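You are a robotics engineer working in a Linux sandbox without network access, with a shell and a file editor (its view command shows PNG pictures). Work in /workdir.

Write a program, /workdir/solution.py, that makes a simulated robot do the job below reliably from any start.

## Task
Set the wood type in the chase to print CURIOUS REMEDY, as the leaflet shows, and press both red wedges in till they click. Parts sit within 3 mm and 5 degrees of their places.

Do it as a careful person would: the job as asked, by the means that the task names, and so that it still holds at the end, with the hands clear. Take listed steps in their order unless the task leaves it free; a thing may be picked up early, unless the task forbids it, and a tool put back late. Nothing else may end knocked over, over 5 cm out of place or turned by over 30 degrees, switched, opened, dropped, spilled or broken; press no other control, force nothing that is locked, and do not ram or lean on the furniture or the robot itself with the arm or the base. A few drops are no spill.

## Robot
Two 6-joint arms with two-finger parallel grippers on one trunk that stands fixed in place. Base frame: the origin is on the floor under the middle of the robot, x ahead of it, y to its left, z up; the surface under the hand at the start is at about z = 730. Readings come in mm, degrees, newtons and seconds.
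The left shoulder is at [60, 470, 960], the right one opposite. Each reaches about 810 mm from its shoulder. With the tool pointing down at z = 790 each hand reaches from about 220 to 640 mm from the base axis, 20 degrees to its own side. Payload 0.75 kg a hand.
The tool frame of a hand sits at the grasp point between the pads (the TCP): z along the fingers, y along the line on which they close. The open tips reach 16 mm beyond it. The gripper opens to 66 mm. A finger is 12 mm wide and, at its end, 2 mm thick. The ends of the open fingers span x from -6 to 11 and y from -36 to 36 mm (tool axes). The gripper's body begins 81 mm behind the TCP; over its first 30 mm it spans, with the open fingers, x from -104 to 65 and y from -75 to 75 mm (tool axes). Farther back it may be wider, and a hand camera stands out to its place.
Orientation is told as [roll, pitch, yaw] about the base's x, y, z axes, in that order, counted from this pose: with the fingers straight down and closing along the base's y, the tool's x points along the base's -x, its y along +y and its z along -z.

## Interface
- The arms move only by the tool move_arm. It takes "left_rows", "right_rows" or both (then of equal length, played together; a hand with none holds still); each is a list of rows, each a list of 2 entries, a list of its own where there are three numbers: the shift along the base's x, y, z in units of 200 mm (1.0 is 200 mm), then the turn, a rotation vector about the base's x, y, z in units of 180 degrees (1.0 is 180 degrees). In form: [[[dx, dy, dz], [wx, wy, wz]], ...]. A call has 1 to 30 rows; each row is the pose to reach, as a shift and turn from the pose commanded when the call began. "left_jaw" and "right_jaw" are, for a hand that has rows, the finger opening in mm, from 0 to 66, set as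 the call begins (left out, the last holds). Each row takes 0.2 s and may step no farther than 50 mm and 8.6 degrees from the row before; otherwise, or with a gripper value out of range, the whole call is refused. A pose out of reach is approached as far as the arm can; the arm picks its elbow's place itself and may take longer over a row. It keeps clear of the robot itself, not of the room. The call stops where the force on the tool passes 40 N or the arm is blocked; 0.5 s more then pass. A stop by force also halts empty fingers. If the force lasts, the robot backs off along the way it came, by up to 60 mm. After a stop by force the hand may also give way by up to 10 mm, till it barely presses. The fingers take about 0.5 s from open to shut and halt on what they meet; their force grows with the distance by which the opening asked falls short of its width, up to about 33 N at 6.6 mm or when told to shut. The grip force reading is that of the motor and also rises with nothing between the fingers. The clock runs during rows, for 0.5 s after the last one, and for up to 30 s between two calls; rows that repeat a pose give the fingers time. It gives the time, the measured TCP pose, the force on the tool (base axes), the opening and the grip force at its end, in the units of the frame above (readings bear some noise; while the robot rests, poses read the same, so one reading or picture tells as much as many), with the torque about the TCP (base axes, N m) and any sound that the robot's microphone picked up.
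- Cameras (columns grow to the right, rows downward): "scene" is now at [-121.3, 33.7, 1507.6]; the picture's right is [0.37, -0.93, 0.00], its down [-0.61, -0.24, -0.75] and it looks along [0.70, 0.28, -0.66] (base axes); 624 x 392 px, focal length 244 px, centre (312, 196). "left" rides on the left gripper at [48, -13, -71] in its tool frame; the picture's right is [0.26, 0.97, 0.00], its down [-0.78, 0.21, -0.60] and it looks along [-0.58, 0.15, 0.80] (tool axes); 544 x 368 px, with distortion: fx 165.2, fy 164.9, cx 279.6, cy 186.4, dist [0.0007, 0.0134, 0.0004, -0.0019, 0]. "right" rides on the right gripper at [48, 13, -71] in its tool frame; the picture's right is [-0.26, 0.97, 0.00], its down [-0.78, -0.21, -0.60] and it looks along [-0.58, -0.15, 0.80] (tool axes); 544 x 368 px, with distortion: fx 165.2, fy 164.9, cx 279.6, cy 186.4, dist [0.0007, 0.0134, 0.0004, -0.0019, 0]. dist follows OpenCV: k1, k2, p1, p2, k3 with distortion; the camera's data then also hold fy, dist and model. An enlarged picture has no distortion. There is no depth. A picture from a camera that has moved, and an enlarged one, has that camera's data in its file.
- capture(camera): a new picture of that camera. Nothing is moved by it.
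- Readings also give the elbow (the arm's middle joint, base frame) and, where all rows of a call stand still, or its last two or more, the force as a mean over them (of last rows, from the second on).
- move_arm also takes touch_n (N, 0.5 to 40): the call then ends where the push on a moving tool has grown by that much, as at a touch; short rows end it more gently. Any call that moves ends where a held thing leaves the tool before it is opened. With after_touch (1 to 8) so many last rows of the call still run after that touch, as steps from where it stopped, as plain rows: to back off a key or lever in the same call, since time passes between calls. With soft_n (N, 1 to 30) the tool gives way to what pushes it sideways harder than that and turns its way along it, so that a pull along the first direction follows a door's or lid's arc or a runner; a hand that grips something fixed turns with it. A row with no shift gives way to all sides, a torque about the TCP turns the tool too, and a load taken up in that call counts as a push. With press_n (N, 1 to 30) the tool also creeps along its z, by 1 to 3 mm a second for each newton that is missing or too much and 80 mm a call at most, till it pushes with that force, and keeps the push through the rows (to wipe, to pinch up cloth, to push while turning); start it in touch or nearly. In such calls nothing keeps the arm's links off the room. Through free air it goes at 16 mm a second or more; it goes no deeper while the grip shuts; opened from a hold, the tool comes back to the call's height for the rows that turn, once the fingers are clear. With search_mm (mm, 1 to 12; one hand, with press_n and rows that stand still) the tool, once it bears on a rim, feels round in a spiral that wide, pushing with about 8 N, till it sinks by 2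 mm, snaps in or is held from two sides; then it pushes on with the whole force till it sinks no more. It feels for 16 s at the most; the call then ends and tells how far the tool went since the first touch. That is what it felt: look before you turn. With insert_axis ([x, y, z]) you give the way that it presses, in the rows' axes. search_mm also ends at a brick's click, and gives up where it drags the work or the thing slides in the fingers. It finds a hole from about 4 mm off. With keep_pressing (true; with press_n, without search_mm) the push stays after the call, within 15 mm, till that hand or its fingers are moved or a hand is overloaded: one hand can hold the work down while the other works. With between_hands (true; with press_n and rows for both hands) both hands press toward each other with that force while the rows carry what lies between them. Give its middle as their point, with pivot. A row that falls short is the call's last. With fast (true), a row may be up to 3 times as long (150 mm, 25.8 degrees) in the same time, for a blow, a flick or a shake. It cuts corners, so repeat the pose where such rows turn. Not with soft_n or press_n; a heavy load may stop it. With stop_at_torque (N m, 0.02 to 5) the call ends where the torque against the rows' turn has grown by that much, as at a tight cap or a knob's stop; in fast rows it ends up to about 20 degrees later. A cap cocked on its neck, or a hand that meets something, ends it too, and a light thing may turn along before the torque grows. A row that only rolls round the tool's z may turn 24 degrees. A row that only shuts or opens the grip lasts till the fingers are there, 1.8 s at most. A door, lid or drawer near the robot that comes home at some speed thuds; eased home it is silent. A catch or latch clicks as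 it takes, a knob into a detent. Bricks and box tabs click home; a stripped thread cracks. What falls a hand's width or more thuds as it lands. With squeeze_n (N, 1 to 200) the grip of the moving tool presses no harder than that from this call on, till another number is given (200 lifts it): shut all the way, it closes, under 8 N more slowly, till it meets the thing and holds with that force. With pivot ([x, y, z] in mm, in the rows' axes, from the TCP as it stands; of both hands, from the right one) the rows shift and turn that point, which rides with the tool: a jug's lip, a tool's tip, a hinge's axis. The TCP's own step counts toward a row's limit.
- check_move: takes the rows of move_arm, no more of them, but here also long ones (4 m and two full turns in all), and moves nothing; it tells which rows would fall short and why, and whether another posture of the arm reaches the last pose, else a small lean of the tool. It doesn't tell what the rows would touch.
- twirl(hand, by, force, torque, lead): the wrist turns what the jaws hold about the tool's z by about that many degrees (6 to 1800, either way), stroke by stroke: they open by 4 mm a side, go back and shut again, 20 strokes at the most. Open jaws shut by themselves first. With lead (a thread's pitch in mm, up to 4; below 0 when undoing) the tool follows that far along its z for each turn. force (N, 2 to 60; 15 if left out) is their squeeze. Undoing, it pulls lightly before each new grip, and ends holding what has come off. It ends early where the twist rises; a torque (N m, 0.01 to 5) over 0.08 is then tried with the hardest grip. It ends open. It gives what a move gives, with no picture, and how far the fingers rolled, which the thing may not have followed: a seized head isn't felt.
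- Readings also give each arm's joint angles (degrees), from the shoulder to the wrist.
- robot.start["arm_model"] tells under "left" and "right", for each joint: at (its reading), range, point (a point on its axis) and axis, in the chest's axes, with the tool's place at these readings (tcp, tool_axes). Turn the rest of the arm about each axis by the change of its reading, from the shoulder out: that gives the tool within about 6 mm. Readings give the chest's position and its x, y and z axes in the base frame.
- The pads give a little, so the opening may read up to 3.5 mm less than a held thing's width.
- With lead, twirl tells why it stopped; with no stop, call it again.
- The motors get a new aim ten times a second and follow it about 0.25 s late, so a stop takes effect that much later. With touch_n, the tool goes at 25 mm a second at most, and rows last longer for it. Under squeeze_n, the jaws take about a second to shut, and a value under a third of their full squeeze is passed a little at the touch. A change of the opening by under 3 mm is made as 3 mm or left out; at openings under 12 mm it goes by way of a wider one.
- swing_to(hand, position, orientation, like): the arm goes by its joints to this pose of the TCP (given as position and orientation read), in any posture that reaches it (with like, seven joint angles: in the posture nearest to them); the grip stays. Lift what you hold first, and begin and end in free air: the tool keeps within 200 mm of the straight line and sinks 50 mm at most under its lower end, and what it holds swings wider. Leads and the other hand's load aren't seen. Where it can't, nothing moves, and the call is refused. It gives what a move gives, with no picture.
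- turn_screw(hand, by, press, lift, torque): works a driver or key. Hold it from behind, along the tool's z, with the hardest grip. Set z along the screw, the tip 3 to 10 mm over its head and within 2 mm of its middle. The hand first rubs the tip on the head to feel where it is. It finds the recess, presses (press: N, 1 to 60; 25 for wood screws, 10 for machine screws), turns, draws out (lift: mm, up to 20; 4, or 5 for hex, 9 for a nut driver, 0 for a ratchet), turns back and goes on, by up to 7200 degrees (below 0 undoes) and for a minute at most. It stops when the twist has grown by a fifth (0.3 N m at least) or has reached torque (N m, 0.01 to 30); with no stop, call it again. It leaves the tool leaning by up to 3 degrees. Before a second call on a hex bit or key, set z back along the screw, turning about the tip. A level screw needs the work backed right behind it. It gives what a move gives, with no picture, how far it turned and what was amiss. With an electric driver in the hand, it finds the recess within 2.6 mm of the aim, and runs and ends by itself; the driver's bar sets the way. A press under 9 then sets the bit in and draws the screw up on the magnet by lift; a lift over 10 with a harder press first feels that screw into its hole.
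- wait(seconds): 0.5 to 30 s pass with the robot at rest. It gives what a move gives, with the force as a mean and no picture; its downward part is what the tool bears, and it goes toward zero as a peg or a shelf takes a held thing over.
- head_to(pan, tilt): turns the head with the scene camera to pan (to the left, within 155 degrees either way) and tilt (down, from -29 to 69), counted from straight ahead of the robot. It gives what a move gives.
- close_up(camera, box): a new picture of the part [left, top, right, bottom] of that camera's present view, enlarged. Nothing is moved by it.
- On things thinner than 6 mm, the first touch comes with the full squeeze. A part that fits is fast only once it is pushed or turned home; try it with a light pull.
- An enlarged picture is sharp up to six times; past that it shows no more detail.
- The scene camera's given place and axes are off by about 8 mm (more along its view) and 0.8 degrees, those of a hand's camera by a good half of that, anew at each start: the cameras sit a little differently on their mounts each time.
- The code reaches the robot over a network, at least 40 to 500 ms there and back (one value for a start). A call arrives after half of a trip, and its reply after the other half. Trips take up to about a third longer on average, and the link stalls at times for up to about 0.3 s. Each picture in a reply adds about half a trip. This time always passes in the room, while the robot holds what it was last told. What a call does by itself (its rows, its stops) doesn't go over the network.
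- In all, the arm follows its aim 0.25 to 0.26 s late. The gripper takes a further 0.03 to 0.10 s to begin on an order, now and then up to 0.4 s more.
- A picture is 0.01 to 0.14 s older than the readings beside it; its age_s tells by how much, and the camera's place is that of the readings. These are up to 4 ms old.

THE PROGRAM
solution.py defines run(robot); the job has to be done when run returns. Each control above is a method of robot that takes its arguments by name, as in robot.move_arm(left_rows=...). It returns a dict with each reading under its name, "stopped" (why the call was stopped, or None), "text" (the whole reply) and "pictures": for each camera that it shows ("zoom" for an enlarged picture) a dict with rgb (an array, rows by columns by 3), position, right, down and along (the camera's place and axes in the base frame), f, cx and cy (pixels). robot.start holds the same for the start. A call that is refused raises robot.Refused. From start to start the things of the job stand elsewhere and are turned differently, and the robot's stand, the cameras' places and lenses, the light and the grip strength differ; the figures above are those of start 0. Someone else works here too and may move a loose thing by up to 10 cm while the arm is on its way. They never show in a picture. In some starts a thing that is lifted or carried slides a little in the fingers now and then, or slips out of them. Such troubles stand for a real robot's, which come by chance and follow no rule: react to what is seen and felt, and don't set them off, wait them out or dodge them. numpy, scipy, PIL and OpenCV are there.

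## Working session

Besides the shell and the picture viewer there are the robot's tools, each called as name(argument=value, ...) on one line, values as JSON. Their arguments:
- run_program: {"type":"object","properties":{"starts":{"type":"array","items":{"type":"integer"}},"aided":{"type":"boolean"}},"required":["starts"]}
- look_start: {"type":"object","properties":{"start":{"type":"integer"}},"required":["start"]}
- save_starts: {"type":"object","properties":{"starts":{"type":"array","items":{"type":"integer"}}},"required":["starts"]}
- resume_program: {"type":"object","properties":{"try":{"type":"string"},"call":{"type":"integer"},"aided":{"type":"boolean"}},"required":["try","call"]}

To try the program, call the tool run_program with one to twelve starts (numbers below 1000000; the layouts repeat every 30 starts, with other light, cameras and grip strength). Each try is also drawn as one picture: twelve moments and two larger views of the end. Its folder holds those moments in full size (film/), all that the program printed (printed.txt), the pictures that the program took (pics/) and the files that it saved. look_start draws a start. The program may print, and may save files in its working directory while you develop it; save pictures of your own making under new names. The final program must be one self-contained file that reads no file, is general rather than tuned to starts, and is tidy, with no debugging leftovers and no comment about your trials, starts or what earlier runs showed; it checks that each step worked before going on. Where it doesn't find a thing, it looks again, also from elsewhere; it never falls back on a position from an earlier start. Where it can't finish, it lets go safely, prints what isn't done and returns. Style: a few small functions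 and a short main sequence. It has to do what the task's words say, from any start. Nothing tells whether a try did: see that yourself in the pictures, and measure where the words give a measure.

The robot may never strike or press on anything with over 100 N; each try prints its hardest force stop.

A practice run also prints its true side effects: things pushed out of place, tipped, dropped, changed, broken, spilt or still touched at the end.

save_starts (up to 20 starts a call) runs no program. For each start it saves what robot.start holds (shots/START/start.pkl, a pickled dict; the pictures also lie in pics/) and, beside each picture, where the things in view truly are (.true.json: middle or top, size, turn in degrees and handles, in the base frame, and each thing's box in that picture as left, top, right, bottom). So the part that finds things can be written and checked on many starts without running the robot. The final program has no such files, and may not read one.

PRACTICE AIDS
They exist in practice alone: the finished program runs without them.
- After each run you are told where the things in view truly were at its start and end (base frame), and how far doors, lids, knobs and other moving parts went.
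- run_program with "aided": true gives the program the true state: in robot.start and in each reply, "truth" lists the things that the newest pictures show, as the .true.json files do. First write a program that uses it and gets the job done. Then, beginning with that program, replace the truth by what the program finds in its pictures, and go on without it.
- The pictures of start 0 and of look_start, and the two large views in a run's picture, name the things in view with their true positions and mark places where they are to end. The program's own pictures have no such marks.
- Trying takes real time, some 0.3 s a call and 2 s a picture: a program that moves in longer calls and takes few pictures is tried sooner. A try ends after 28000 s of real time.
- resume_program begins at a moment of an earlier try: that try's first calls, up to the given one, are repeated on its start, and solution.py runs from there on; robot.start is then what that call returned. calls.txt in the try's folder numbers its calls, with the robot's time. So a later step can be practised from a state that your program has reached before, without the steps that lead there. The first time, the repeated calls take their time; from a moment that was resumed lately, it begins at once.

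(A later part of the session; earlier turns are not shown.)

```bash
cd /workdir; head -60 runs/024_start41/notes.txt | cut -c1-150; for f in runs/024_*/notes.txt; do echo -n "${f:9:7} "; awk '/LEG bar/{p=1} /LEG star/{p=0} p' $f | grep 'grip\|home\|left \[' | head -3 | cut -c5-60 | tr '\n' ' '; echo; done
```

```text
  17 survey []
  17 missing []
  22 calibrated [-1.3  7.9 -6.  -0.5 -0.6  0.5  1.  -0.1 -0.8 -1.  -1.2 -0.1 -0.   0.1  0.1  0.2 -0.1 -0. ]
  25 calibrated [-2.5  4.6 -0.7 -0.2 -0.   0.6 -1.1 -0.1  0.1  0.6 -0.1  0.7  0.   0.   0.   0.1 -0.  -0.1]
  25 LEG bar left 1.95 [622.6 208.4 741. ] -> [492.8 202.9 746.9] [ 0.  -0.3 -0.9]
  28 find bar 233 0.84
  28 LEG bar left 2.43 [622.5 208.4 741. ] -> [492.8 202.9 746.9] [ 0.  -0.4 -0.9]
  30 find bar 152 1.00
  31 down [-1.2  1.5 -1.2  0.8  0.3 -0.3]
  32 lifted 18.90 [ 0.   1.6 -1.2  0.8  0.  -0. ]
  35 grip [-0.7 -0.8  0.2 -5.3  5.4 -3.4] 0.75
  36 near [  3.1  -1.8  19.2   1.6 -19.   -0.1]
  37 home [-8.2  0.9  2.   0.1  0.4 -3.9]
  41 grip [-0.1 -1.2 -0.3 -4.6  1.   0.6] 0.63
  42 near [  5.3  -0.   19.5   1.3 -19.4  -0.1]
  43 home [-7.6  1.6  1.6  0.3  0.2 -4.2]
  47 grip [-0.1 -0.6 -0.1 -3.4  0.9  0.4] 0.65
  49 near [  4.8  -4.2  20.    1.  -19.3   0.1]
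  50 home [-11.4  -2.    1.6  -0.3  -0.3  -6.3]
  54 grip [-0.1 -0.5  0.  -4.8  0.5  0.7] 0.62
  56 near [  5.8   1.4  21.4   0.5 -20.   -0.2]
  57 home [-7.3  2.1  1.4 -0.  -0.5 -4.1]
  58 MISHAP the bar does not go down into the chase
  60 put [ 1.2  1.   1.3  0.4 -0.7 -0.2]
  71 survey []
  71 missing []
  71 LEG bar left 0.98 [597.9 199.2 741. ] -> [492.8 202.9 746.9] [-0.  -0.3 -1. ]
  74 find bar 168 1.00
  75 down [-0.5  1.8 -1.5  0.5  0.6  0.1]
  76 lifted 18.90 [ 0.  -1.7 -1.5 -0.5 -0.   0. ]
  79 grip [ 1.7  2.  -7.6  6.2 -4.7 -1.7] 0.57
  80 near [  3.7  -2.4  18.7   1.5 -19.    0. ]
  81 home [-1.7  0.6  9.9 -0.7  0.4 -0.2]
  85 grip [-0.3  0.4  2.4  4.6 -0.7  0.7] 0.56
  86 near [  4.   -0.   20.3   1.2 -19.   -0.3]
  87 home [-3.1  4.5  6.8  0.2  0.3 -2.4]
  91 grip [ 0.1  0.5 -0.3  4.5 -0.6  0.6] 0.60
  92 near [  5.4  -4.1  19.6   1.1 -19.6  -0.4]
  93 home [-3.4  4.5  6.2  0.2 -0.2 -3.2]
  97 grip [ 0.2  0.7 -0.6  3.4 -0.3  0.4] 0.51
  98 near [  4.4   2.2  19.1   1.5 -19.3  -0.3]
  99 home [-1.4  6.5  6.8 -0.  -0.4 -2.2]
 100 MISHAP the bar does not go down into the chase
 119 survey []
 119 missing ['bar']
 136 MISHAP no bar was found within reach
 153 survey []
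 153 missing ['bar']
 170 MISHAP no bar was found within reach
 187 survey []
 187 missing ['bar']
 204 MISHAP no bar was found within reach
 221 survey []
 221 missing ['bar']
 238 MISHAP no bar was found within reach
 255 survey []
 255 missing ['bar']
 271 MISHAP no bar was found within reach
 271 GAVE UP no bar was found within reach
 271 LEG star left 1.10 [604.1 378.7 741. ] -> [521.9 109.2 746.9] [-0.  -0.2 -1. ]
start12  grip [-0.2 -0.4 -0.7 -1.3  0.1 -0.3] 0.52  home [-1.7  2.   1.   0.1  0.4 -1.3]  left [-0.3 -0.1  1.3  0.7 -0.2  0.1] 0.85 True 
start34  grip [-0.1 -0.4 -0.5 -0.5  0.4 -0.4] 0.52  home [-1.9  1.5  0.6  0.3  0.  -1. ]  left [-0.3  0.   0.4  0.1 -2.2  0. ] 0.98 True 
start36  grip [-0.7 -0.2 -0.1 -4.5  2.3 -2.8] 0.65  home [-7.8  0.9  2.1 -0.   0.6 -3.9]  grip [-0.  -1.3  0.5 -5.2  0.7  0.6] 0.65 
start41  grip [-0.7 -0.8  0.2 -5.3  5.4 -3.4] 0.75  home [-8.2  0.9  2.   0.1  0.4 -3.9]  grip [-0.1 -1.2 -0.3 -4.6  1.   0.6] 0.63 
start42  grip [-0.8 -0.1  0.4 -6.2  3.6 -3.3] 0.67  home [-7.8  0.7  1.4  0.6 -0.1 -4.3]  grip [-0.1 -0.9  0.  -4.6  0.7  0.4] 0.68 
start43  grip [-0.3 -0.2 -1.6 -1.4  0.3 -0.3] 0.62  home [-2.6  1.5  0.5 -0.1  0.4 -1. ]  left [-0.4  0.5  0.7  0.5 -0.7  0. ] 0.92 True 
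```

```bash
cd /workdir && ls && wc -l src/*.py && cat src/10_head.py src/20_vision.py
```

```text
build.sh
dev
pics
runs
shots
solution.py
src
start0
  170 src/10_head.py
  334 src/20_vision.py
  222 src/30_arm.py
  177 src/40_bench.py
  125 src/50_plan.py
  272 src/60_job.py
   39 src/90_dev.py
 1339 total
"""Sets CURIOUS REMEDY in wood type in the chase and locks both rows with the red wedges.

The parts are found by matching their known shapes with the pictures. Every picture from a hand
also corrects the model of that arm. Lengths are in mm and poses are 4 x 4 matrices.
"""
import itertools
from collections import namedtuple
from contextlib import suppress
from functools import cache

import cv2
import numpy as np
from numpy.linalg import inv, norm
from scipy.linalg import block_diag
from scipy.ndimage import gaussian_filter1d
from scipy.spatial import ConvexHull
from scipy.spatial.transform import Rotation

# ---------------------------------------------------------------- the forme and its parts

# The leaflet's rows, each set from the right wall: the far one (+1), then the near one (-1).
ROWS = {1: ["star", *"CURIOUS"], -1: [*"REMEDY", "cog"]}

# Each sort's width, and the outlines of its face in tenths of a mm (x runs up the letter).
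SORTS = {
    "star": (20, """83,0 28,23 -1,83 -26,25 -82,-1 -27,-24 1,-82 25,-26"""),
    "cog": (32, """137,-11 131,-2 102,13 101,32 120,55 111,77 77,71 62,85 64,118 44,127 22,104 7,102
        -5,108 -19,133 -39,129 -42,97 -60,85 -93,97 -107,82 -91,53 -98,33 -132,24 -135,3 -105,-12
        -99,-31 -120,-58 -113,-76 -101,-78 -79,-71 -60,-86 -64,-117 -45,-128 -26,-111 0,-104 18,-134
        40,-128 42,-100 54,-87 64,-85 93,-98 107,-80 92,-53 97,-37 128,-25 | 43,12 41,-18 18,-40
        -14,-40 -33,-25 -39,-12 -37,6 -20,26 1,41 25,37"""),
    "C": (26, """138,-22 141,55 128,105 63,106 65,94 105,87 120,64 125,22 120,-4 93,-33 54,-48
        20,-54 -57,-48 -89,-35 -108,-21 -120,-3 -127,18 -126,55 -108,90 -62,96 -59,109 -129,109
        -145,53 -143,-23 -117,-67 -94,-85 -68,-98 -34,-108 25,-108 79,-93 107,-74 119,-60"""),
    "D": (26, """132,58 103,89 47,109 -30,110 -97,93 -129,65 -144,25 -144,-110 -132,-109 -122,-81
        114,-81 122,-85 131,-110 145,-109 145,13 | 122,-10 119,-22 98,-30 -83,-31 -121,-22 -126,11
        -118,30 -90,48 -36,57 27,56 64,51 91,41 116,19"""),
    "E": (24, """145,86 72,86 73,72 111,70 121,66 122,-4 108,-21 28,-22 22,-15 13,-15 12,36 42,42
        45,55 9,57 -42,56 -41,44 -9,37 -10,-12 -28,-21 -106,-21 -105,-17 -124,-12 -122,76 -67,87
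        -67,100 -144,97 -145,-100 -131,-98 -126,-79 -119,-72 121,-72 130,-99 145,-99"""),
    "I": (14, """145,50 131,50 124,24 -116,24 -125,29 -132,51 -145,48 -145,-50 -132,-49 -124,-24
        -42,-23 121,-23 128,-31 131,-50 145,-50"""),
    "M": (32, """141,139 127,138 122,112 -104,112 -126,121 -131,139 -145,141 -146,42 -135,42 -124,69
        36,67 47,56 12,39 -144,-9 -144,-18 45,-77 44,-89 11,-94 -117,-94 -125,-90 -132,-69 -145,-67
        -145,-137 -133,-136 -128,-116 -110,-111 94,-112 116,-116 128,-136 139,-136 140,-59 -48,1
        138,61"""),
    "O": (26, """146,11 133,54 118,74 97,90 43,108 -31,109 -83,97 -120,72 -142,35 -146,-15 -132,-59
        -101,-90 -40,-110 36,-110 88,-97 124,-70 138,-44 | 129,9 123,-23 110,-39 80,-53 42,-58
        -37,-59 -81,-51 -103,-40 -118,-28 -123,-2 -116,17 -82,51 -28,59 49,58 83,52 110,40
        120,30"""),
    "R": (26, """144,-110 143,13 133,41 119,59 89,73 43,74 8,63 -16,34 -121,86 -131,109 -145,110
        -145,46 -18,-12 -20,-37 -121,-38 -131,-11 -145,-12 -145,-108 -130,-108 -125,-92 -108,-84
        97,-84 124,-89 132,-109 | 122,3 121,-37 6,-38 1,-34 3,6 28,26 87,30 110,21"""),
    "S": (26, """134,90 69,89 70,70 101,63 112,55 124,22 123,-6 111,-33 100,-45 73,-54 50,-34 24,50
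        9,73 -5,90 -31,106 -51,110 -83,108 -103,100 -128,73 -143,31 -143,-50 -130,-109 -57,-109
        -55,-91 -99,-80 -112,-63 -122,-35 -125,13 -118,32 -106,52 -81,59 -63,59 -44,46 -31,19 -4,-62
        17,-90 55,-108 88,-105 117,-91 137,-60 144,-20 143,42"""),
    "U": (26, """144,109 135,110 129,90 122,85 -67,85 -112,71 -136,43 -144,18 -144,-18 -133,-48
        -107,-72 -80,-82 -55,-85 107,-85 123,-89 132,-109 144,-109 144,-8 131,-10 126,-33 120,-37
        -62,-36 -86,-30 -104,-19 -115,-1 -115,16 -98,49 -65,68 114,68 127,61 131,38 143,38"""),
    "Y": (26, """144,110 133,108 129,90 110,82 -31,26 -122,26 -130,59 -145,60 -145,-54 -132,-54
        -109,-21 -27,-21 98,-73 119,-79 131,-109 144,-111 144,-4 135,-5 128,-28 116,-29 30,5 15,16
        35,34 100,58 122,59 131,42 143,42"""),
}
SYMMETRIC = {"star", "cog", "I", "O", "bar", "wedge"}  # the same after half a turn
BODY, RELIEF = 20.3, 2.5  # heights of a block and of the face on it
INNER_X, INNER_Y, WALL, FLOOR, RIM = 46.75, 103.85, 14.05, 5.9, 15.85  # the chase
ROW_X = 28.4  # from the middle of the chase to the middle of a row
TABLE = 730.0

BOARD, IRON, STONE = (108, 118, 132), (72, 72, 80), (170, 162, 150)
WOOD, BROWN, RED = (205, 165, 110), (150, 92, 52), (150, 45, 42)
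INK, BLACK = (48, 46, 50), (35, 35, 35)


class Mishap(Exception):
    """A step did not work out."""


# ---------------------------------------------------------------- poses and shapes

def pose(position=(0, 0, 0), rotation=np.eye(3)):
    T = np.eye(4)
    T[:3, :3], T[:3, 3] = rotation, position
    return T


def turn(x=0, y=0, z=0):
    """The pose turned by this rotation vector, in degrees."""
    return pose(rotation=Rotation.from_rotvec([x, y, z], degrees=True).as_matrix())


def shift(x=0, y=0, z=0):
    return pose((x, y, z))


def apply(T, points):
    return np.asarray(points) @ T[:3, :3].T + T[:3, 3]


def nudge(T, step):
    """T shifted by step[:3] and turned about its own origin by step[3:] / 100 rad."""
    return pose(T[:3, 3] + step[:3], Rotation.from_rotvec(step[3:] / 100).as_matrix() @ T[:3, :3])


def between(A, B):
    """The nudge that takes A to B."""
    spin = Rotation.from_matrix(B[:3, :3] @ A[:3, :3].T).as_rotvec()
    return np.r_[B[:3, 3] - A[:3, 3], 100 * spin]


def box(xs, ys, zs):
    return np.array(list(itertools.product(xs, ys, zs)), float)


class Shape:
    """Coloured convex solids, perhaps with a raised face, and points along their edges."""

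    def __init__(self, solids, face="", length=np.inf):
        self.solids, edges = [], []
        for corners, colour in solids:
            planes = np.unique(ConvexHull(corners).equations.round(5) + 0.0, axis=0)
            touches = abs(corners @ planes[:, :3].T + planes[:, 3]) < 0.01
            edges += [(corners[i], corners[j], False)
                      for i, j in itertools.combinations(range(len(corners)), 2)
                      if (touches[i] & touches[j]).sum() > 1]
            self.solids.append((planes, np.array(colour, float)))
        self.loops = [np.array([[*p.split(","), 10 * BODY] for p in loop.split()], float) / 10
                      for loop in face.split("|") if loop]
        edges += [(a, b, True) for loop in self.loops for a, b in zip(loop, np.roll(loop, -1, 0))]
        counts = [int(norm(b - a)) + 1 for a, b, _ in edges]
        rows = np.array([[*a + (b - a) * (i + 0.5) / count, *(b - a) / count, inked]
                         for (a, b, inked), count in zip(edges, counts) for i in range(count)])
        rows = rows[abs(rows[:, 1]) < length / 2]
        self.points, self.tangents, self.inked = rows[:, :3], rows[:, 3:6], rows[:, 6] > 0
        self.solid_corners = [corners for corners, _ in solids]
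        self.corners = np.vstack(self.solid_corners)
        self.size = np.ptp(self.corners, axis=0)
        self.radius = norm(self.size) / 2
        # The ways to lie on a level top at the origin: upright, on each side and on the face.
        self.rests = []
        for spin in (turn(), turn(x=90), turn(y=90), turn(x=180), turn(x=-90), turn(y=-90)):
            corners = apply(spin, self.corners)
            x, y, _ = corners.mean(0)
            z = corners[:, 2].min() - RELIEF * (bool(face) and spin[2, 2] < -0.5)
            self.rests.append(shift(-x, -y, -z) @ spin)


def chase_shape():
    x, y = INNER_X + WALL, INNER_Y + WALL
    solids = [(box((-x, x), (-y, y), (0, FLOOR - 0.1)), IRON),
              (box((1 - x, x - 1), (1 - y, y - 1), (FLOOR - 1, FLOOR)), STONE)]
    for s in (-1, 1):
        solids += [(box((s * INNER_X, s * x), (-y, y), (FLOOR, RIM)), IRON),
                   (box((-10.35, 10.35), (s * (INNER_Y + 6.4), s * y), (FLOOR, RIM)), IRON),
                   (box((s * 10.35, s * INNER_X), (INNER_Y, y), (FLOOR, RIM)), IRON),
                   (box((s * 10.35, s * INNER_X), (-INNER_Y, -y), (FLOOR, RIM)), IRON),
                   (box((s * 12.4, s * 44.4), (88.6, 103.1), (FLOOR, FLOOR + 0.05)), RED),
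                   (box((s * 16.3, s * 40.5), (106.8, 114.9), (RIM, RIM + 0.05)), RED)]
    return Shape(solids, length=2 * y - 1)  # its outer ends cannot be told from their shadows


SHAPES = {name: Shape([(box((-18, 18), (-width / 2, width / 2), (0, BODY)), WOOD)], face)
          for name, (width, face) in SORTS.items()}
SHAPES["bar"] = Shape([(box((-10, 10), (-109.9, 109.9), (0, 12)), BROWN)])
SHAPES["wedge"] = Shape([(np.vstack([box((-17.65, 17.65), (-4.7, 4.7), (0,)),
                                     box((-17.65, 17.65), (-8, 8), (7.75, 20.7))]), RED)])
SHAPES["chase"] = chase_shape()


# ---------------------------------------------------------------- seeing

def slack(*sigmas):
    """The covariance of a nudge: how far a thing may lie from where it is thought to be."""
    return np.diag(np.square(sigmas, dtype=float))


FIXED = slack(0.01, 0.01, 0.01, 0.01, 0.01, 0.01)
KNOWN = slack(0.7, 0.7, 0.02, 0.02, 0.02, 2)
ROUGH = slack(2, 2, 0.02, 0.02, 0.02, 4)
VAGUE = slack(4, 4, 0.02, 0.02, 0.02, 12)
TOSSED = slack(4, 4, 4, 15, 15, 10)
HUE_FIRST = np.eye(3) - 0.6 / 3  # plays down brightness, which shadows change
SURE = 0.92  # a score that only a thing which is really there reaches
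DICE = np.random.default_rng(0)


class Thing:
    """A shape at a pose. A fit tells how many edge points show and what share of them agrees."""

    def __init__(self, name, T, slack=KNOWN, shape=None):
        self.name, self.T, self.slack, self.shape = name, T, slack, shape or SHAPES[name]
        self.shown = self.agrees = 0

    @property
    def middle(self):
        return apply(self.T, (0, 0, self.shape.size[2] / 2))

    @property
    def rest(self):
        """The number of the way in which it lies; 0 is upright."""
        return np.argmax([rest[2, :3] @ self.T[2, :3] for rest in self.shape.rests])

    def is_at(self, T, within):
        """Whether all corners lie within so many mm, along x, y and z, of where T puts them."""
        corners = self.shape.corners
        return any((abs(apply(inv(T @ turn(z=flip)) @ self.T, corners) - corners) < within).all()
                   for flip in ((0, 180) if self.name in SYMMETRIC else (0,)))


class View:
    """A picture without distortion and its camera's pose T, whose slack a fit narrows."""

    def __init__(self, image, f, centre, T):
        self.image, self.f, self.centre, self.T = image, f, np.array(centre), T
        self.slack = self.fitted = FIXED
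        self.hidden = np.zeros(image.shape[:2], np.uint8)

    def project(self, points):
        local = (points - self.T[:3, 3]) @ self.T[:3, :3]
        return self.centre + self.f * local[..., :2] / np.maximum(local[..., 2:], 1e-3)

    def rays(self, pixels):
        rays = np.c_[(pixels - self.centre) / self.f, np.ones(len(pixels))] @ self.T[:3, :3].T
        return rays / norm(rays, axis=1, keepdims=True)

    def pixels(self):
        return np.indices(self.hidden.shape)[::-1].reshape(2, -1).T

    def shows(self, pixels):
        """Which of the pixels lie in the picture, and not on a finger."""
        inside = ((pixels > 4) & (pixels < np.subtract(self.hidden.shape[::-1], 5))).all(1)
        inside[inside] = self.hidden[tuple(pixels[inside].astype(int).T[::-1])] == 0
        return inside

    def frames(self, place, span):
        return self.shows(self.project(place + box(*[(-span, span)] * 2, (0, 25)))).all()

    def cover(self, mask, points, margin):
        outline = cv2.convexHull(self.project(points).clip(-3e4, 3e4).astype(np.int32))
        cv2.fillConvexPoly(mask, outline, 1)
        cv2.polylines(mask, [outline], True, 1, int(2 * margin))

    def overhead(self, centre, span, grain):
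        """The picture as if the camera looked straight down, at grain mm a pixel about centre."""
        half = int(span / grain)
        top = View(np.zeros((2 * half + 1, 2 * half + 1)), (self.T[2, 3] - centre[2]) / grain,
                   (0, 0), pose(self.T[:3, 3], np.diag([1, -1, -1])))
        top.centre = half - top.project(centre)
        source = self.project(self.T[:3, 3] + top.rays(top.pixels())).astype(np.float32)
        blur = 0.3 * grain * self.f / norm(centre - self.T[:3, 3])
        top.image = cv2.remap(cv2.GaussianBlur(self.image, (0, 0), blur),
                              source.reshape(*top.hidden.shape, 2), None, cv2.INTER_LINEAR,
                              borderValue=BOARD)
        return top


def view_of(picture):
    rgb, f, centre = picture["rgb"], picture["f"], np.array([picture["cx"], picture["cy"]])
    if "dist" in picture:
        lens = [np.array([[f, 0, centre[0]], [0, fy, centre[1]], [0, 0, 1]])
                for fy in (picture["fy"], f)]
        rgb = cv2.undistort(rgb, lens[0], np.array(picture["dist"]), None, lens[1])
    axes = np.transpose([picture["right"], picture["down"], picture["along"]])
    return View(rgb.astype(np.float32), f, centre - 0.5,
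                pose(picture["position"], Rotation.from_matrix(axes).as_matrix()))


def cast(things, eye, rays):
    """For each ray, the distance to the first thing that it meets and the colour there."""
    depth, colours = np.full(len(rays), 1e5), np.tile(np.array(BOARD, float), (len(rays), 1))
    for thing in things:
        miss = norm(np.cross(rays, thing.middle - eye), axis=1)
        near = np.flatnonzero(miss < thing.shape.radius + 1)
        origin, local = apply(inv(thing.T), eye), rays[near] @ thing.T[:3, :3]
        for planes, colour in thing.shape.solids if len(near) else ():
            slope = planes[:, :3] @ local.T + 1e-9
            reach = -(planes[:, :3] @ origin + planes[:, 3])[:, None] / slope
            entries = np.where(slope < 0, reach, -1e5)
            entry, leave = entries.max(0), np.where(slope > 0, reach, 1e5).min(0)
            hit = (0 < entry) & (entry < leave) & (entry < depth[near])
            faces = entries[:, hit].argmax(0)
            light = 0.55 + 0.45 * (planes[faces, :3] @ thing.T[2, :3]).clip(-0.3, 1)
            grazed = (slope[faces, hit] > -0.2) & (light < 0.8)  # such a side looks grey
            depth[near[hit]] = entry[hit]
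            colours[near[hit]] = light[:, None] * np.where(grazed[:, None], BOARD, colour)
    return depth, colours


def visible_edges(view, things, others=()):
    """Edge points that should show: owner, own place, normal in the picture, colours beside."""
    eye, parts = view.T[:3, 3], []
    for k, thing in enumerate(things):
        own, tangents, inked = thing.shape.points.copy(), thing.shape.tangents, thing.shape.inked
        sights = apply(inv(thing.T), eye) - own
        slanted = inked & (sights[:, 2] < 0.45 * norm(sights, axis=1))
        own[inked & (np.cross(tangents, sights)[:, 2] > 0), 2] += RELIEF
        parts.append((np.full(len(own), k), own, apply(thing.T, own),
                      tangents @ thing.T[:3, :3].T, inked, slanted))
    owner, own, points, tangents, inked, slanted = map(np.concatenate, zip(*parts))
    pixels = view.project(points)
    strides = view.project(points + tangents) - pixels
    evenly = norm(strides, axis=1) > 3.5 * (0.618 * np.arange(len(points)) % 1) + 0.1
    evenly &= view.shows(pixels) & ~slanted
    owner, own, points, inked, pixels, strides = [
        c[evenly] for c in (owner, own, points, inked, pixels, strides)]
    normals = strides[:, ::-1] * (-1, 1) / norm(strides, axis=1, keepdims=True)
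    rays = view.rays(np.vstack([pixels, pixels - 1.5 * normals, pixels + 1.5 * normals]))
    depth, colours = cast([*things, *others], eye, rays)
    _, before, after = colours.reshape(3, -1, 3)
    before[inked] = INK
    clear = depth[:len(points)] > norm(points - eye, axis=1) - 0.5
    clear &= (norm(np.log(after / before), axis=1) > 0.3) & (norm(after - before, axis=1) > 25)
    return [c[clear] for c in (owner, own, pixels, normals, before, after)]


def find_edges(view, pixels, normals, before, after, reach):
    """Places along each normal, and how much each looks like the expected change of colour."""
    steps = np.arange(-reach - 3, reach + 3.1, 0.5)
    lines = pixels[:, None] + steps[:, None] * normals[:, None]
    aside = normals[:, None, ::-1] * (-1, 1)
    profile = sum(cv2.remap(view.image, (lines + k * aside).astype(np.float32), None,
                            cv2.INTER_LINEAR, borderMode=cv2.BORDER_REPLICATE)
                  for k in (-1, 0, 1)) / 3
    contrast = (after - before) @ HUE_FIRST @ HUE_FIRST
    slope = gaussian_filter1d(np.einsum("nmc,nc->nm", profile, contrast), 1.6, order=1)
    left, mid, right = slope[:, 4:-6], slope[:, 5:-5], slope[:, 6:-4]
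    rows, columns = peaks = np.nonzero((mid > left) & (mid >= right) & (mid > 0))
    change = np.diff(np.log(profile[rows, [columns + 1, columns + 9]] + 20), axis=0)[0] @ HUE_FIRST
    wanted = (np.log((after + 20) / (before + 20)) @ HUE_FIRST)[rows]
    doubt = 0.8 * wanted.std(1)  # the more the hues differ, the less the brightness matters
    wanted += (change - wanted).mean(1).clip(-doubt, doubt)[:, None]
    size = norm(wanted, axis=1)
    along = (change * wanted).sum(1) / size
    alike = along > np.maximum(0.25 * size, 0.7 * norm(change, axis=1))
    places, scores = np.zeros(mid.shape), np.zeros(mid.shape)
    places[peaks] = steps[columns + 5] + (left - right)[peaks] / (left - 2 * mid + right)[peaks] / 4
    scores[peaks] = alike * np.minimum(along / size, 1) ** 2
    return places, scores


def linearise(view, things, owner, own, normals):
    """Pixels and depths of edge points, and how a nudge of camera or things moves them across."""
    frames = np.array([thing.T for thing in things])[owner]
    levers = np.einsum("nij,nj->ni", frames[:, :3, :3], own)
    sights = levers + frames[:, :3, 3] - view.T[:3, 3]
    local = sights @ view.T[:3, :3]
    pull = np.c_[normals, -(normals * local[:, :2]).sum(1) / local[:, 2]]
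    pull = view.f / local[:, 2:] * pull @ view.T[:3, :3].T
    slopes = np.zeros((len(owner), 1 + len(things), 6))
    slopes[:, 0] = -np.c_[pull, np.cross(sights, pull) / 100]
    slopes[np.arange(len(owner)), owner + 1] = np.c_[pull, np.cross(levers, pull) / 100]
    return view.project(sights + view.T[:3, 3]), local[:, 2], slopes.reshape(len(owner), -1)


def fit(view, things, others=(), tries=1, enough=0.68):
    """Moves the camera and the things, within their slack, till their edges match the picture.

    The others only stand in the way. While the match is poor, it tries again from other poses.
    Returns the share of the edge points that agree.
    """
    movers = [view, *things]
    starts, covariance = [m.T for m in movers], block_diag(*[m.slack for m in movers])
    prior, results = inv(covariance), []

    def place(step):
        for mover, start, part in zip(movers, starts, step.reshape(-1, 6)):
            mover.T = nudge(start, part)

    def descend(step, bolds):
        place(step)
        for bold in bolds:
            owner, own, pixels, normals, before, after = visible_edges(view, things, others)
            if len(owner) < 10:
                return 0, 0 * step, prior, np.zeros((2, len(things)))
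            slopes = linearise(view, things, owner, own, normals)[2]
            reach = np.hypot(2, bold * np.sqrt((slopes @ covariance * slopes).sum(1))).clip(0, 60)
            places, scores = find_edges(view, pixels, normals, before, after, int(reach.max()) + 1)
            for narrow in (0.45, 0.35, 0.27, 0.2):
                now, depth, slopes = linearise(view, things, owner, own, normals)
                misses = places - ((now - pixels) * normals).sum(1)[:, None]
                scale = np.maximum(0.5, narrow * reach)
                odds = scores / (4 + (misses / scale[:, None]) ** 2)
                best = np.arange(len(owner)), odds.argmax(1)
                trust = scores[best] * odds[best] / (odds.sum(1) + 3e-4)
                weighted = slopes.T * trust / (8 * (scale ** 2 + misses[best] ** 2))
                normal = weighted @ slopes + prior
                step = step + np.linalg.solve(normal, weighted @ misses[best] - prior @ step)
                place(step)
        agree = (scores[best] > 0) & (abs(misses[best]) < np.maximum(0.7, 0.3 * view.f / depth))
        outline = np.ptp(after / before, axis=1) > 0.001  # not just a change of shade
        counts = [np.bincount(owner[c], minlength=len(things)) for c in (outline, outline & agree)]
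        return agree[outline].mean() if outline.any() else 0, step, normal, np.array(counts)

    draws = DICE.multivariate_normal(np.zeros(len(prior)), covariance, tries)
    draws[0] = draws[:, 6 + 6 * (view.slack is FIXED):] = 0
    for draw in draws:
        results.append(descend(draw, (3, 2.2, 1.5, 1, 0.6, 0.3, 0.1, 0)))
        if results[-1][0] > enough:
            break
    share, step, normal, counts = max(results, key=lambda result: result[0])
    place(step)
    view.fitted = inv(normal)[:6, :6]
    for thing, shown, agreeing in zip(things, *counts):
        thing.shown, thing.agrees = shown, agreeing / max(shown, 1)
    return share


def hues(image):
    return (np.log(image + 20) @ HUE_FIRST).astype(np.float32)


def likeness(view, thing, image, others=()):
    """How well the thing and a margin, as the view would show them, match at places in image."""
    eye, rays = view.T[:3, 3], view.rays(view.pixels())
    depth, colours = cast([thing], eye, rays)
    colours = cast([thing, *others], eye, rays)[1] if others else colours
    drawn = colours.reshape(*view.hidden.shape, 3).astype(np.float32)
    mask, ink = (depth < 1e5).reshape(view.hidden.shape).astype(np.uint8), 0 * view.hidden
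    for height in (0.3, 1) if thing.shape.loops else ():
        face = [16 * view.project(apply(thing.T @ shift(z=height * RELIEF), loop))
                for loop in thing.shape.loops]
        cv2.fillPoly(ink, [loop.astype(np.int32) for loop in face], 1, cv2.LINE_8, 4)
    drawn[ink > mask * (apply(inv(thing.T), eye)[2] < BODY)] = INK
    mask = cv2.dilate(mask | ink, np.ones((7, 7)))
    return cv2.matchTemplate(hues(image), hues(cv2.GaussianBlur(drawn, (0, 0), 0.6)),
                             cv2.TM_CCOEFF_NORMED, mask=mask)


def best_guess(view, name, place, span, rest=0):
    """The score and the spot (a level pose) at which the named thing matches best near place."""
    shape = SHAPES[name]
    grain, centre = max(1.25, shape.radius / 40), place + (0, 0, shape.size[2] / 2)
    whole = view.overhead(centre, shape.radius + 5 + span, grain)
    frame = view.overhead(centre, shape.radius + 5, grain)
    guesses = []
    half = name in SYMMETRIC and not rest
    for yaw in np.arange(0, 180 if half else 360, 140 * grain / shape.radius):
        T = pose(place) @ turn(z=yaw)
        scores = likeness(frame, Thing(name, T @ shape.rests[rest]), whole.image)
        _, score, _, peak = cv2.minMaxLoc(np.nan_to_num(scores, posinf=0))
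        x, y = grain * (np.array(peak) - len(scores) // 2)
        guesses.append((score, shift(x, -y) @ T))
    return max(guesses, key=lambda guess: guess[0])


def rate(view, thing, others, tries=1):
    """Fits the thing and scores it: over SURE if it is there."""
    fit(view, [thing], others, tries)
    top = view.overhead(thing.middle, thing.shape.radius + 5, max(0.6, thing.shape.radius / 100))
    return likeness(top, thing, top.image, others).item() + thing.agrees / 2


def relief_map(things, level, margin):
    """A function that gives the height of whatever stands within the margin of some points."""
    heights = np.full((1200, 2000), level, np.float32)
    solids = [apply(thing.T, corners) + (0, 1000, RELIEF * bool(thing.shape.loops))
              for thing in things for corners in thing.shape.solid_corners]
    for corners in sorted(solids, key=lambda corners: corners[:, 2].max()):
        outline = cv2.convexHull(corners[:, 1::-1].round().astype(np.int32))
        cv2.fillConvexPoly(heights, outline, corners[:, 2].max())
    heights = cv2.dilate(heights, np.ones((2 * margin + 1,) * 2))
    return lambda points: heights[(points[..., 0] + 0.5).astype(int).clip(0, 1199),
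                                  (points[..., 1] + 1000.5).astype(int).clip(0, 1999)]


def footprint(shape, rest, margin):
    x, y, _ = abs(shape.rests[rest][:3, :3]) @ shape.size / 2 + margin
    return box(np.linspace(-x, x, 7), np.linspace(-y, y, 7 + int(y / 5)), (0,))


def candidates(view, names, rests, place, span, others):
    """Named things that might lie near place, on the board or on the others, with their scores."""
    guesses = sorted(((*best_guess(view, name, place, span, rest), name, rest)
                      for name in names for rest in rests), key=lambda guess: -guess[0])
    height, sight = relief_map(others, place[2], 0), view.T[:3, 3] - place
    for _, T, name, rest in guesses[:max(3, len(rests))]:
        while height(apply(T, footprint(SHAPES[name], rest, -3))).max() > T[2, 3] + 1:
            T = pose(2 * sight / sight[2]) @ T
        raised = T[2, 3] > place[2] + 1
        for flip in (0,) if name in SYMMETRIC else (0, 180):
            thing = Thing(name, T @ SHAPES[name].rests[rest] @ turn(z=flip),
                          TOSSED if raised else ROUGH)
            yield rate(view, thing, others, 12 if raised else 1), thing


def warm_spots(view, known, height):
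    """Place and half extent of each patch of wood or red that no known thing accounts for."""
    red, _, blue = cv2.split(cv2.GaussianBlur(view.image, (0, 0), 1))
    warm = ((red - blue > 0.17 * (red + blue)) & (red > 45)).astype(np.uint8)
    covered = view.hidden.copy()
    for thing in known:
        view.cover(covered, apply(thing.T, thing.shape.corners), 2)
    warm = cv2.morphologyEx(warm & ~covered, cv2.MORPH_CLOSE, np.ones((7, 7)))
    warm = cv2.morphologyEx(warm, cv2.MORPH_OPEN, np.ones((9, 9)))
    spots = []
    for outline in cv2.findContours(warm, cv2.RETR_EXTERNAL, cv2.CHAIN_APPROX_NONE)[0]:
        rays = view.rays(outline[:, 0])
        if rays[:, 2].max() < -0.3:
            points = view.T[:3, 3] + rays * (height - view.T[2, 3]) / rays[:, 2:]
            spots.append(((points.min(0) + points.max(0)) / 2, np.ptp(points, axis=0).max() / 2))
    return [(place, span) for place, span in spots if 16 < span < 160]
```

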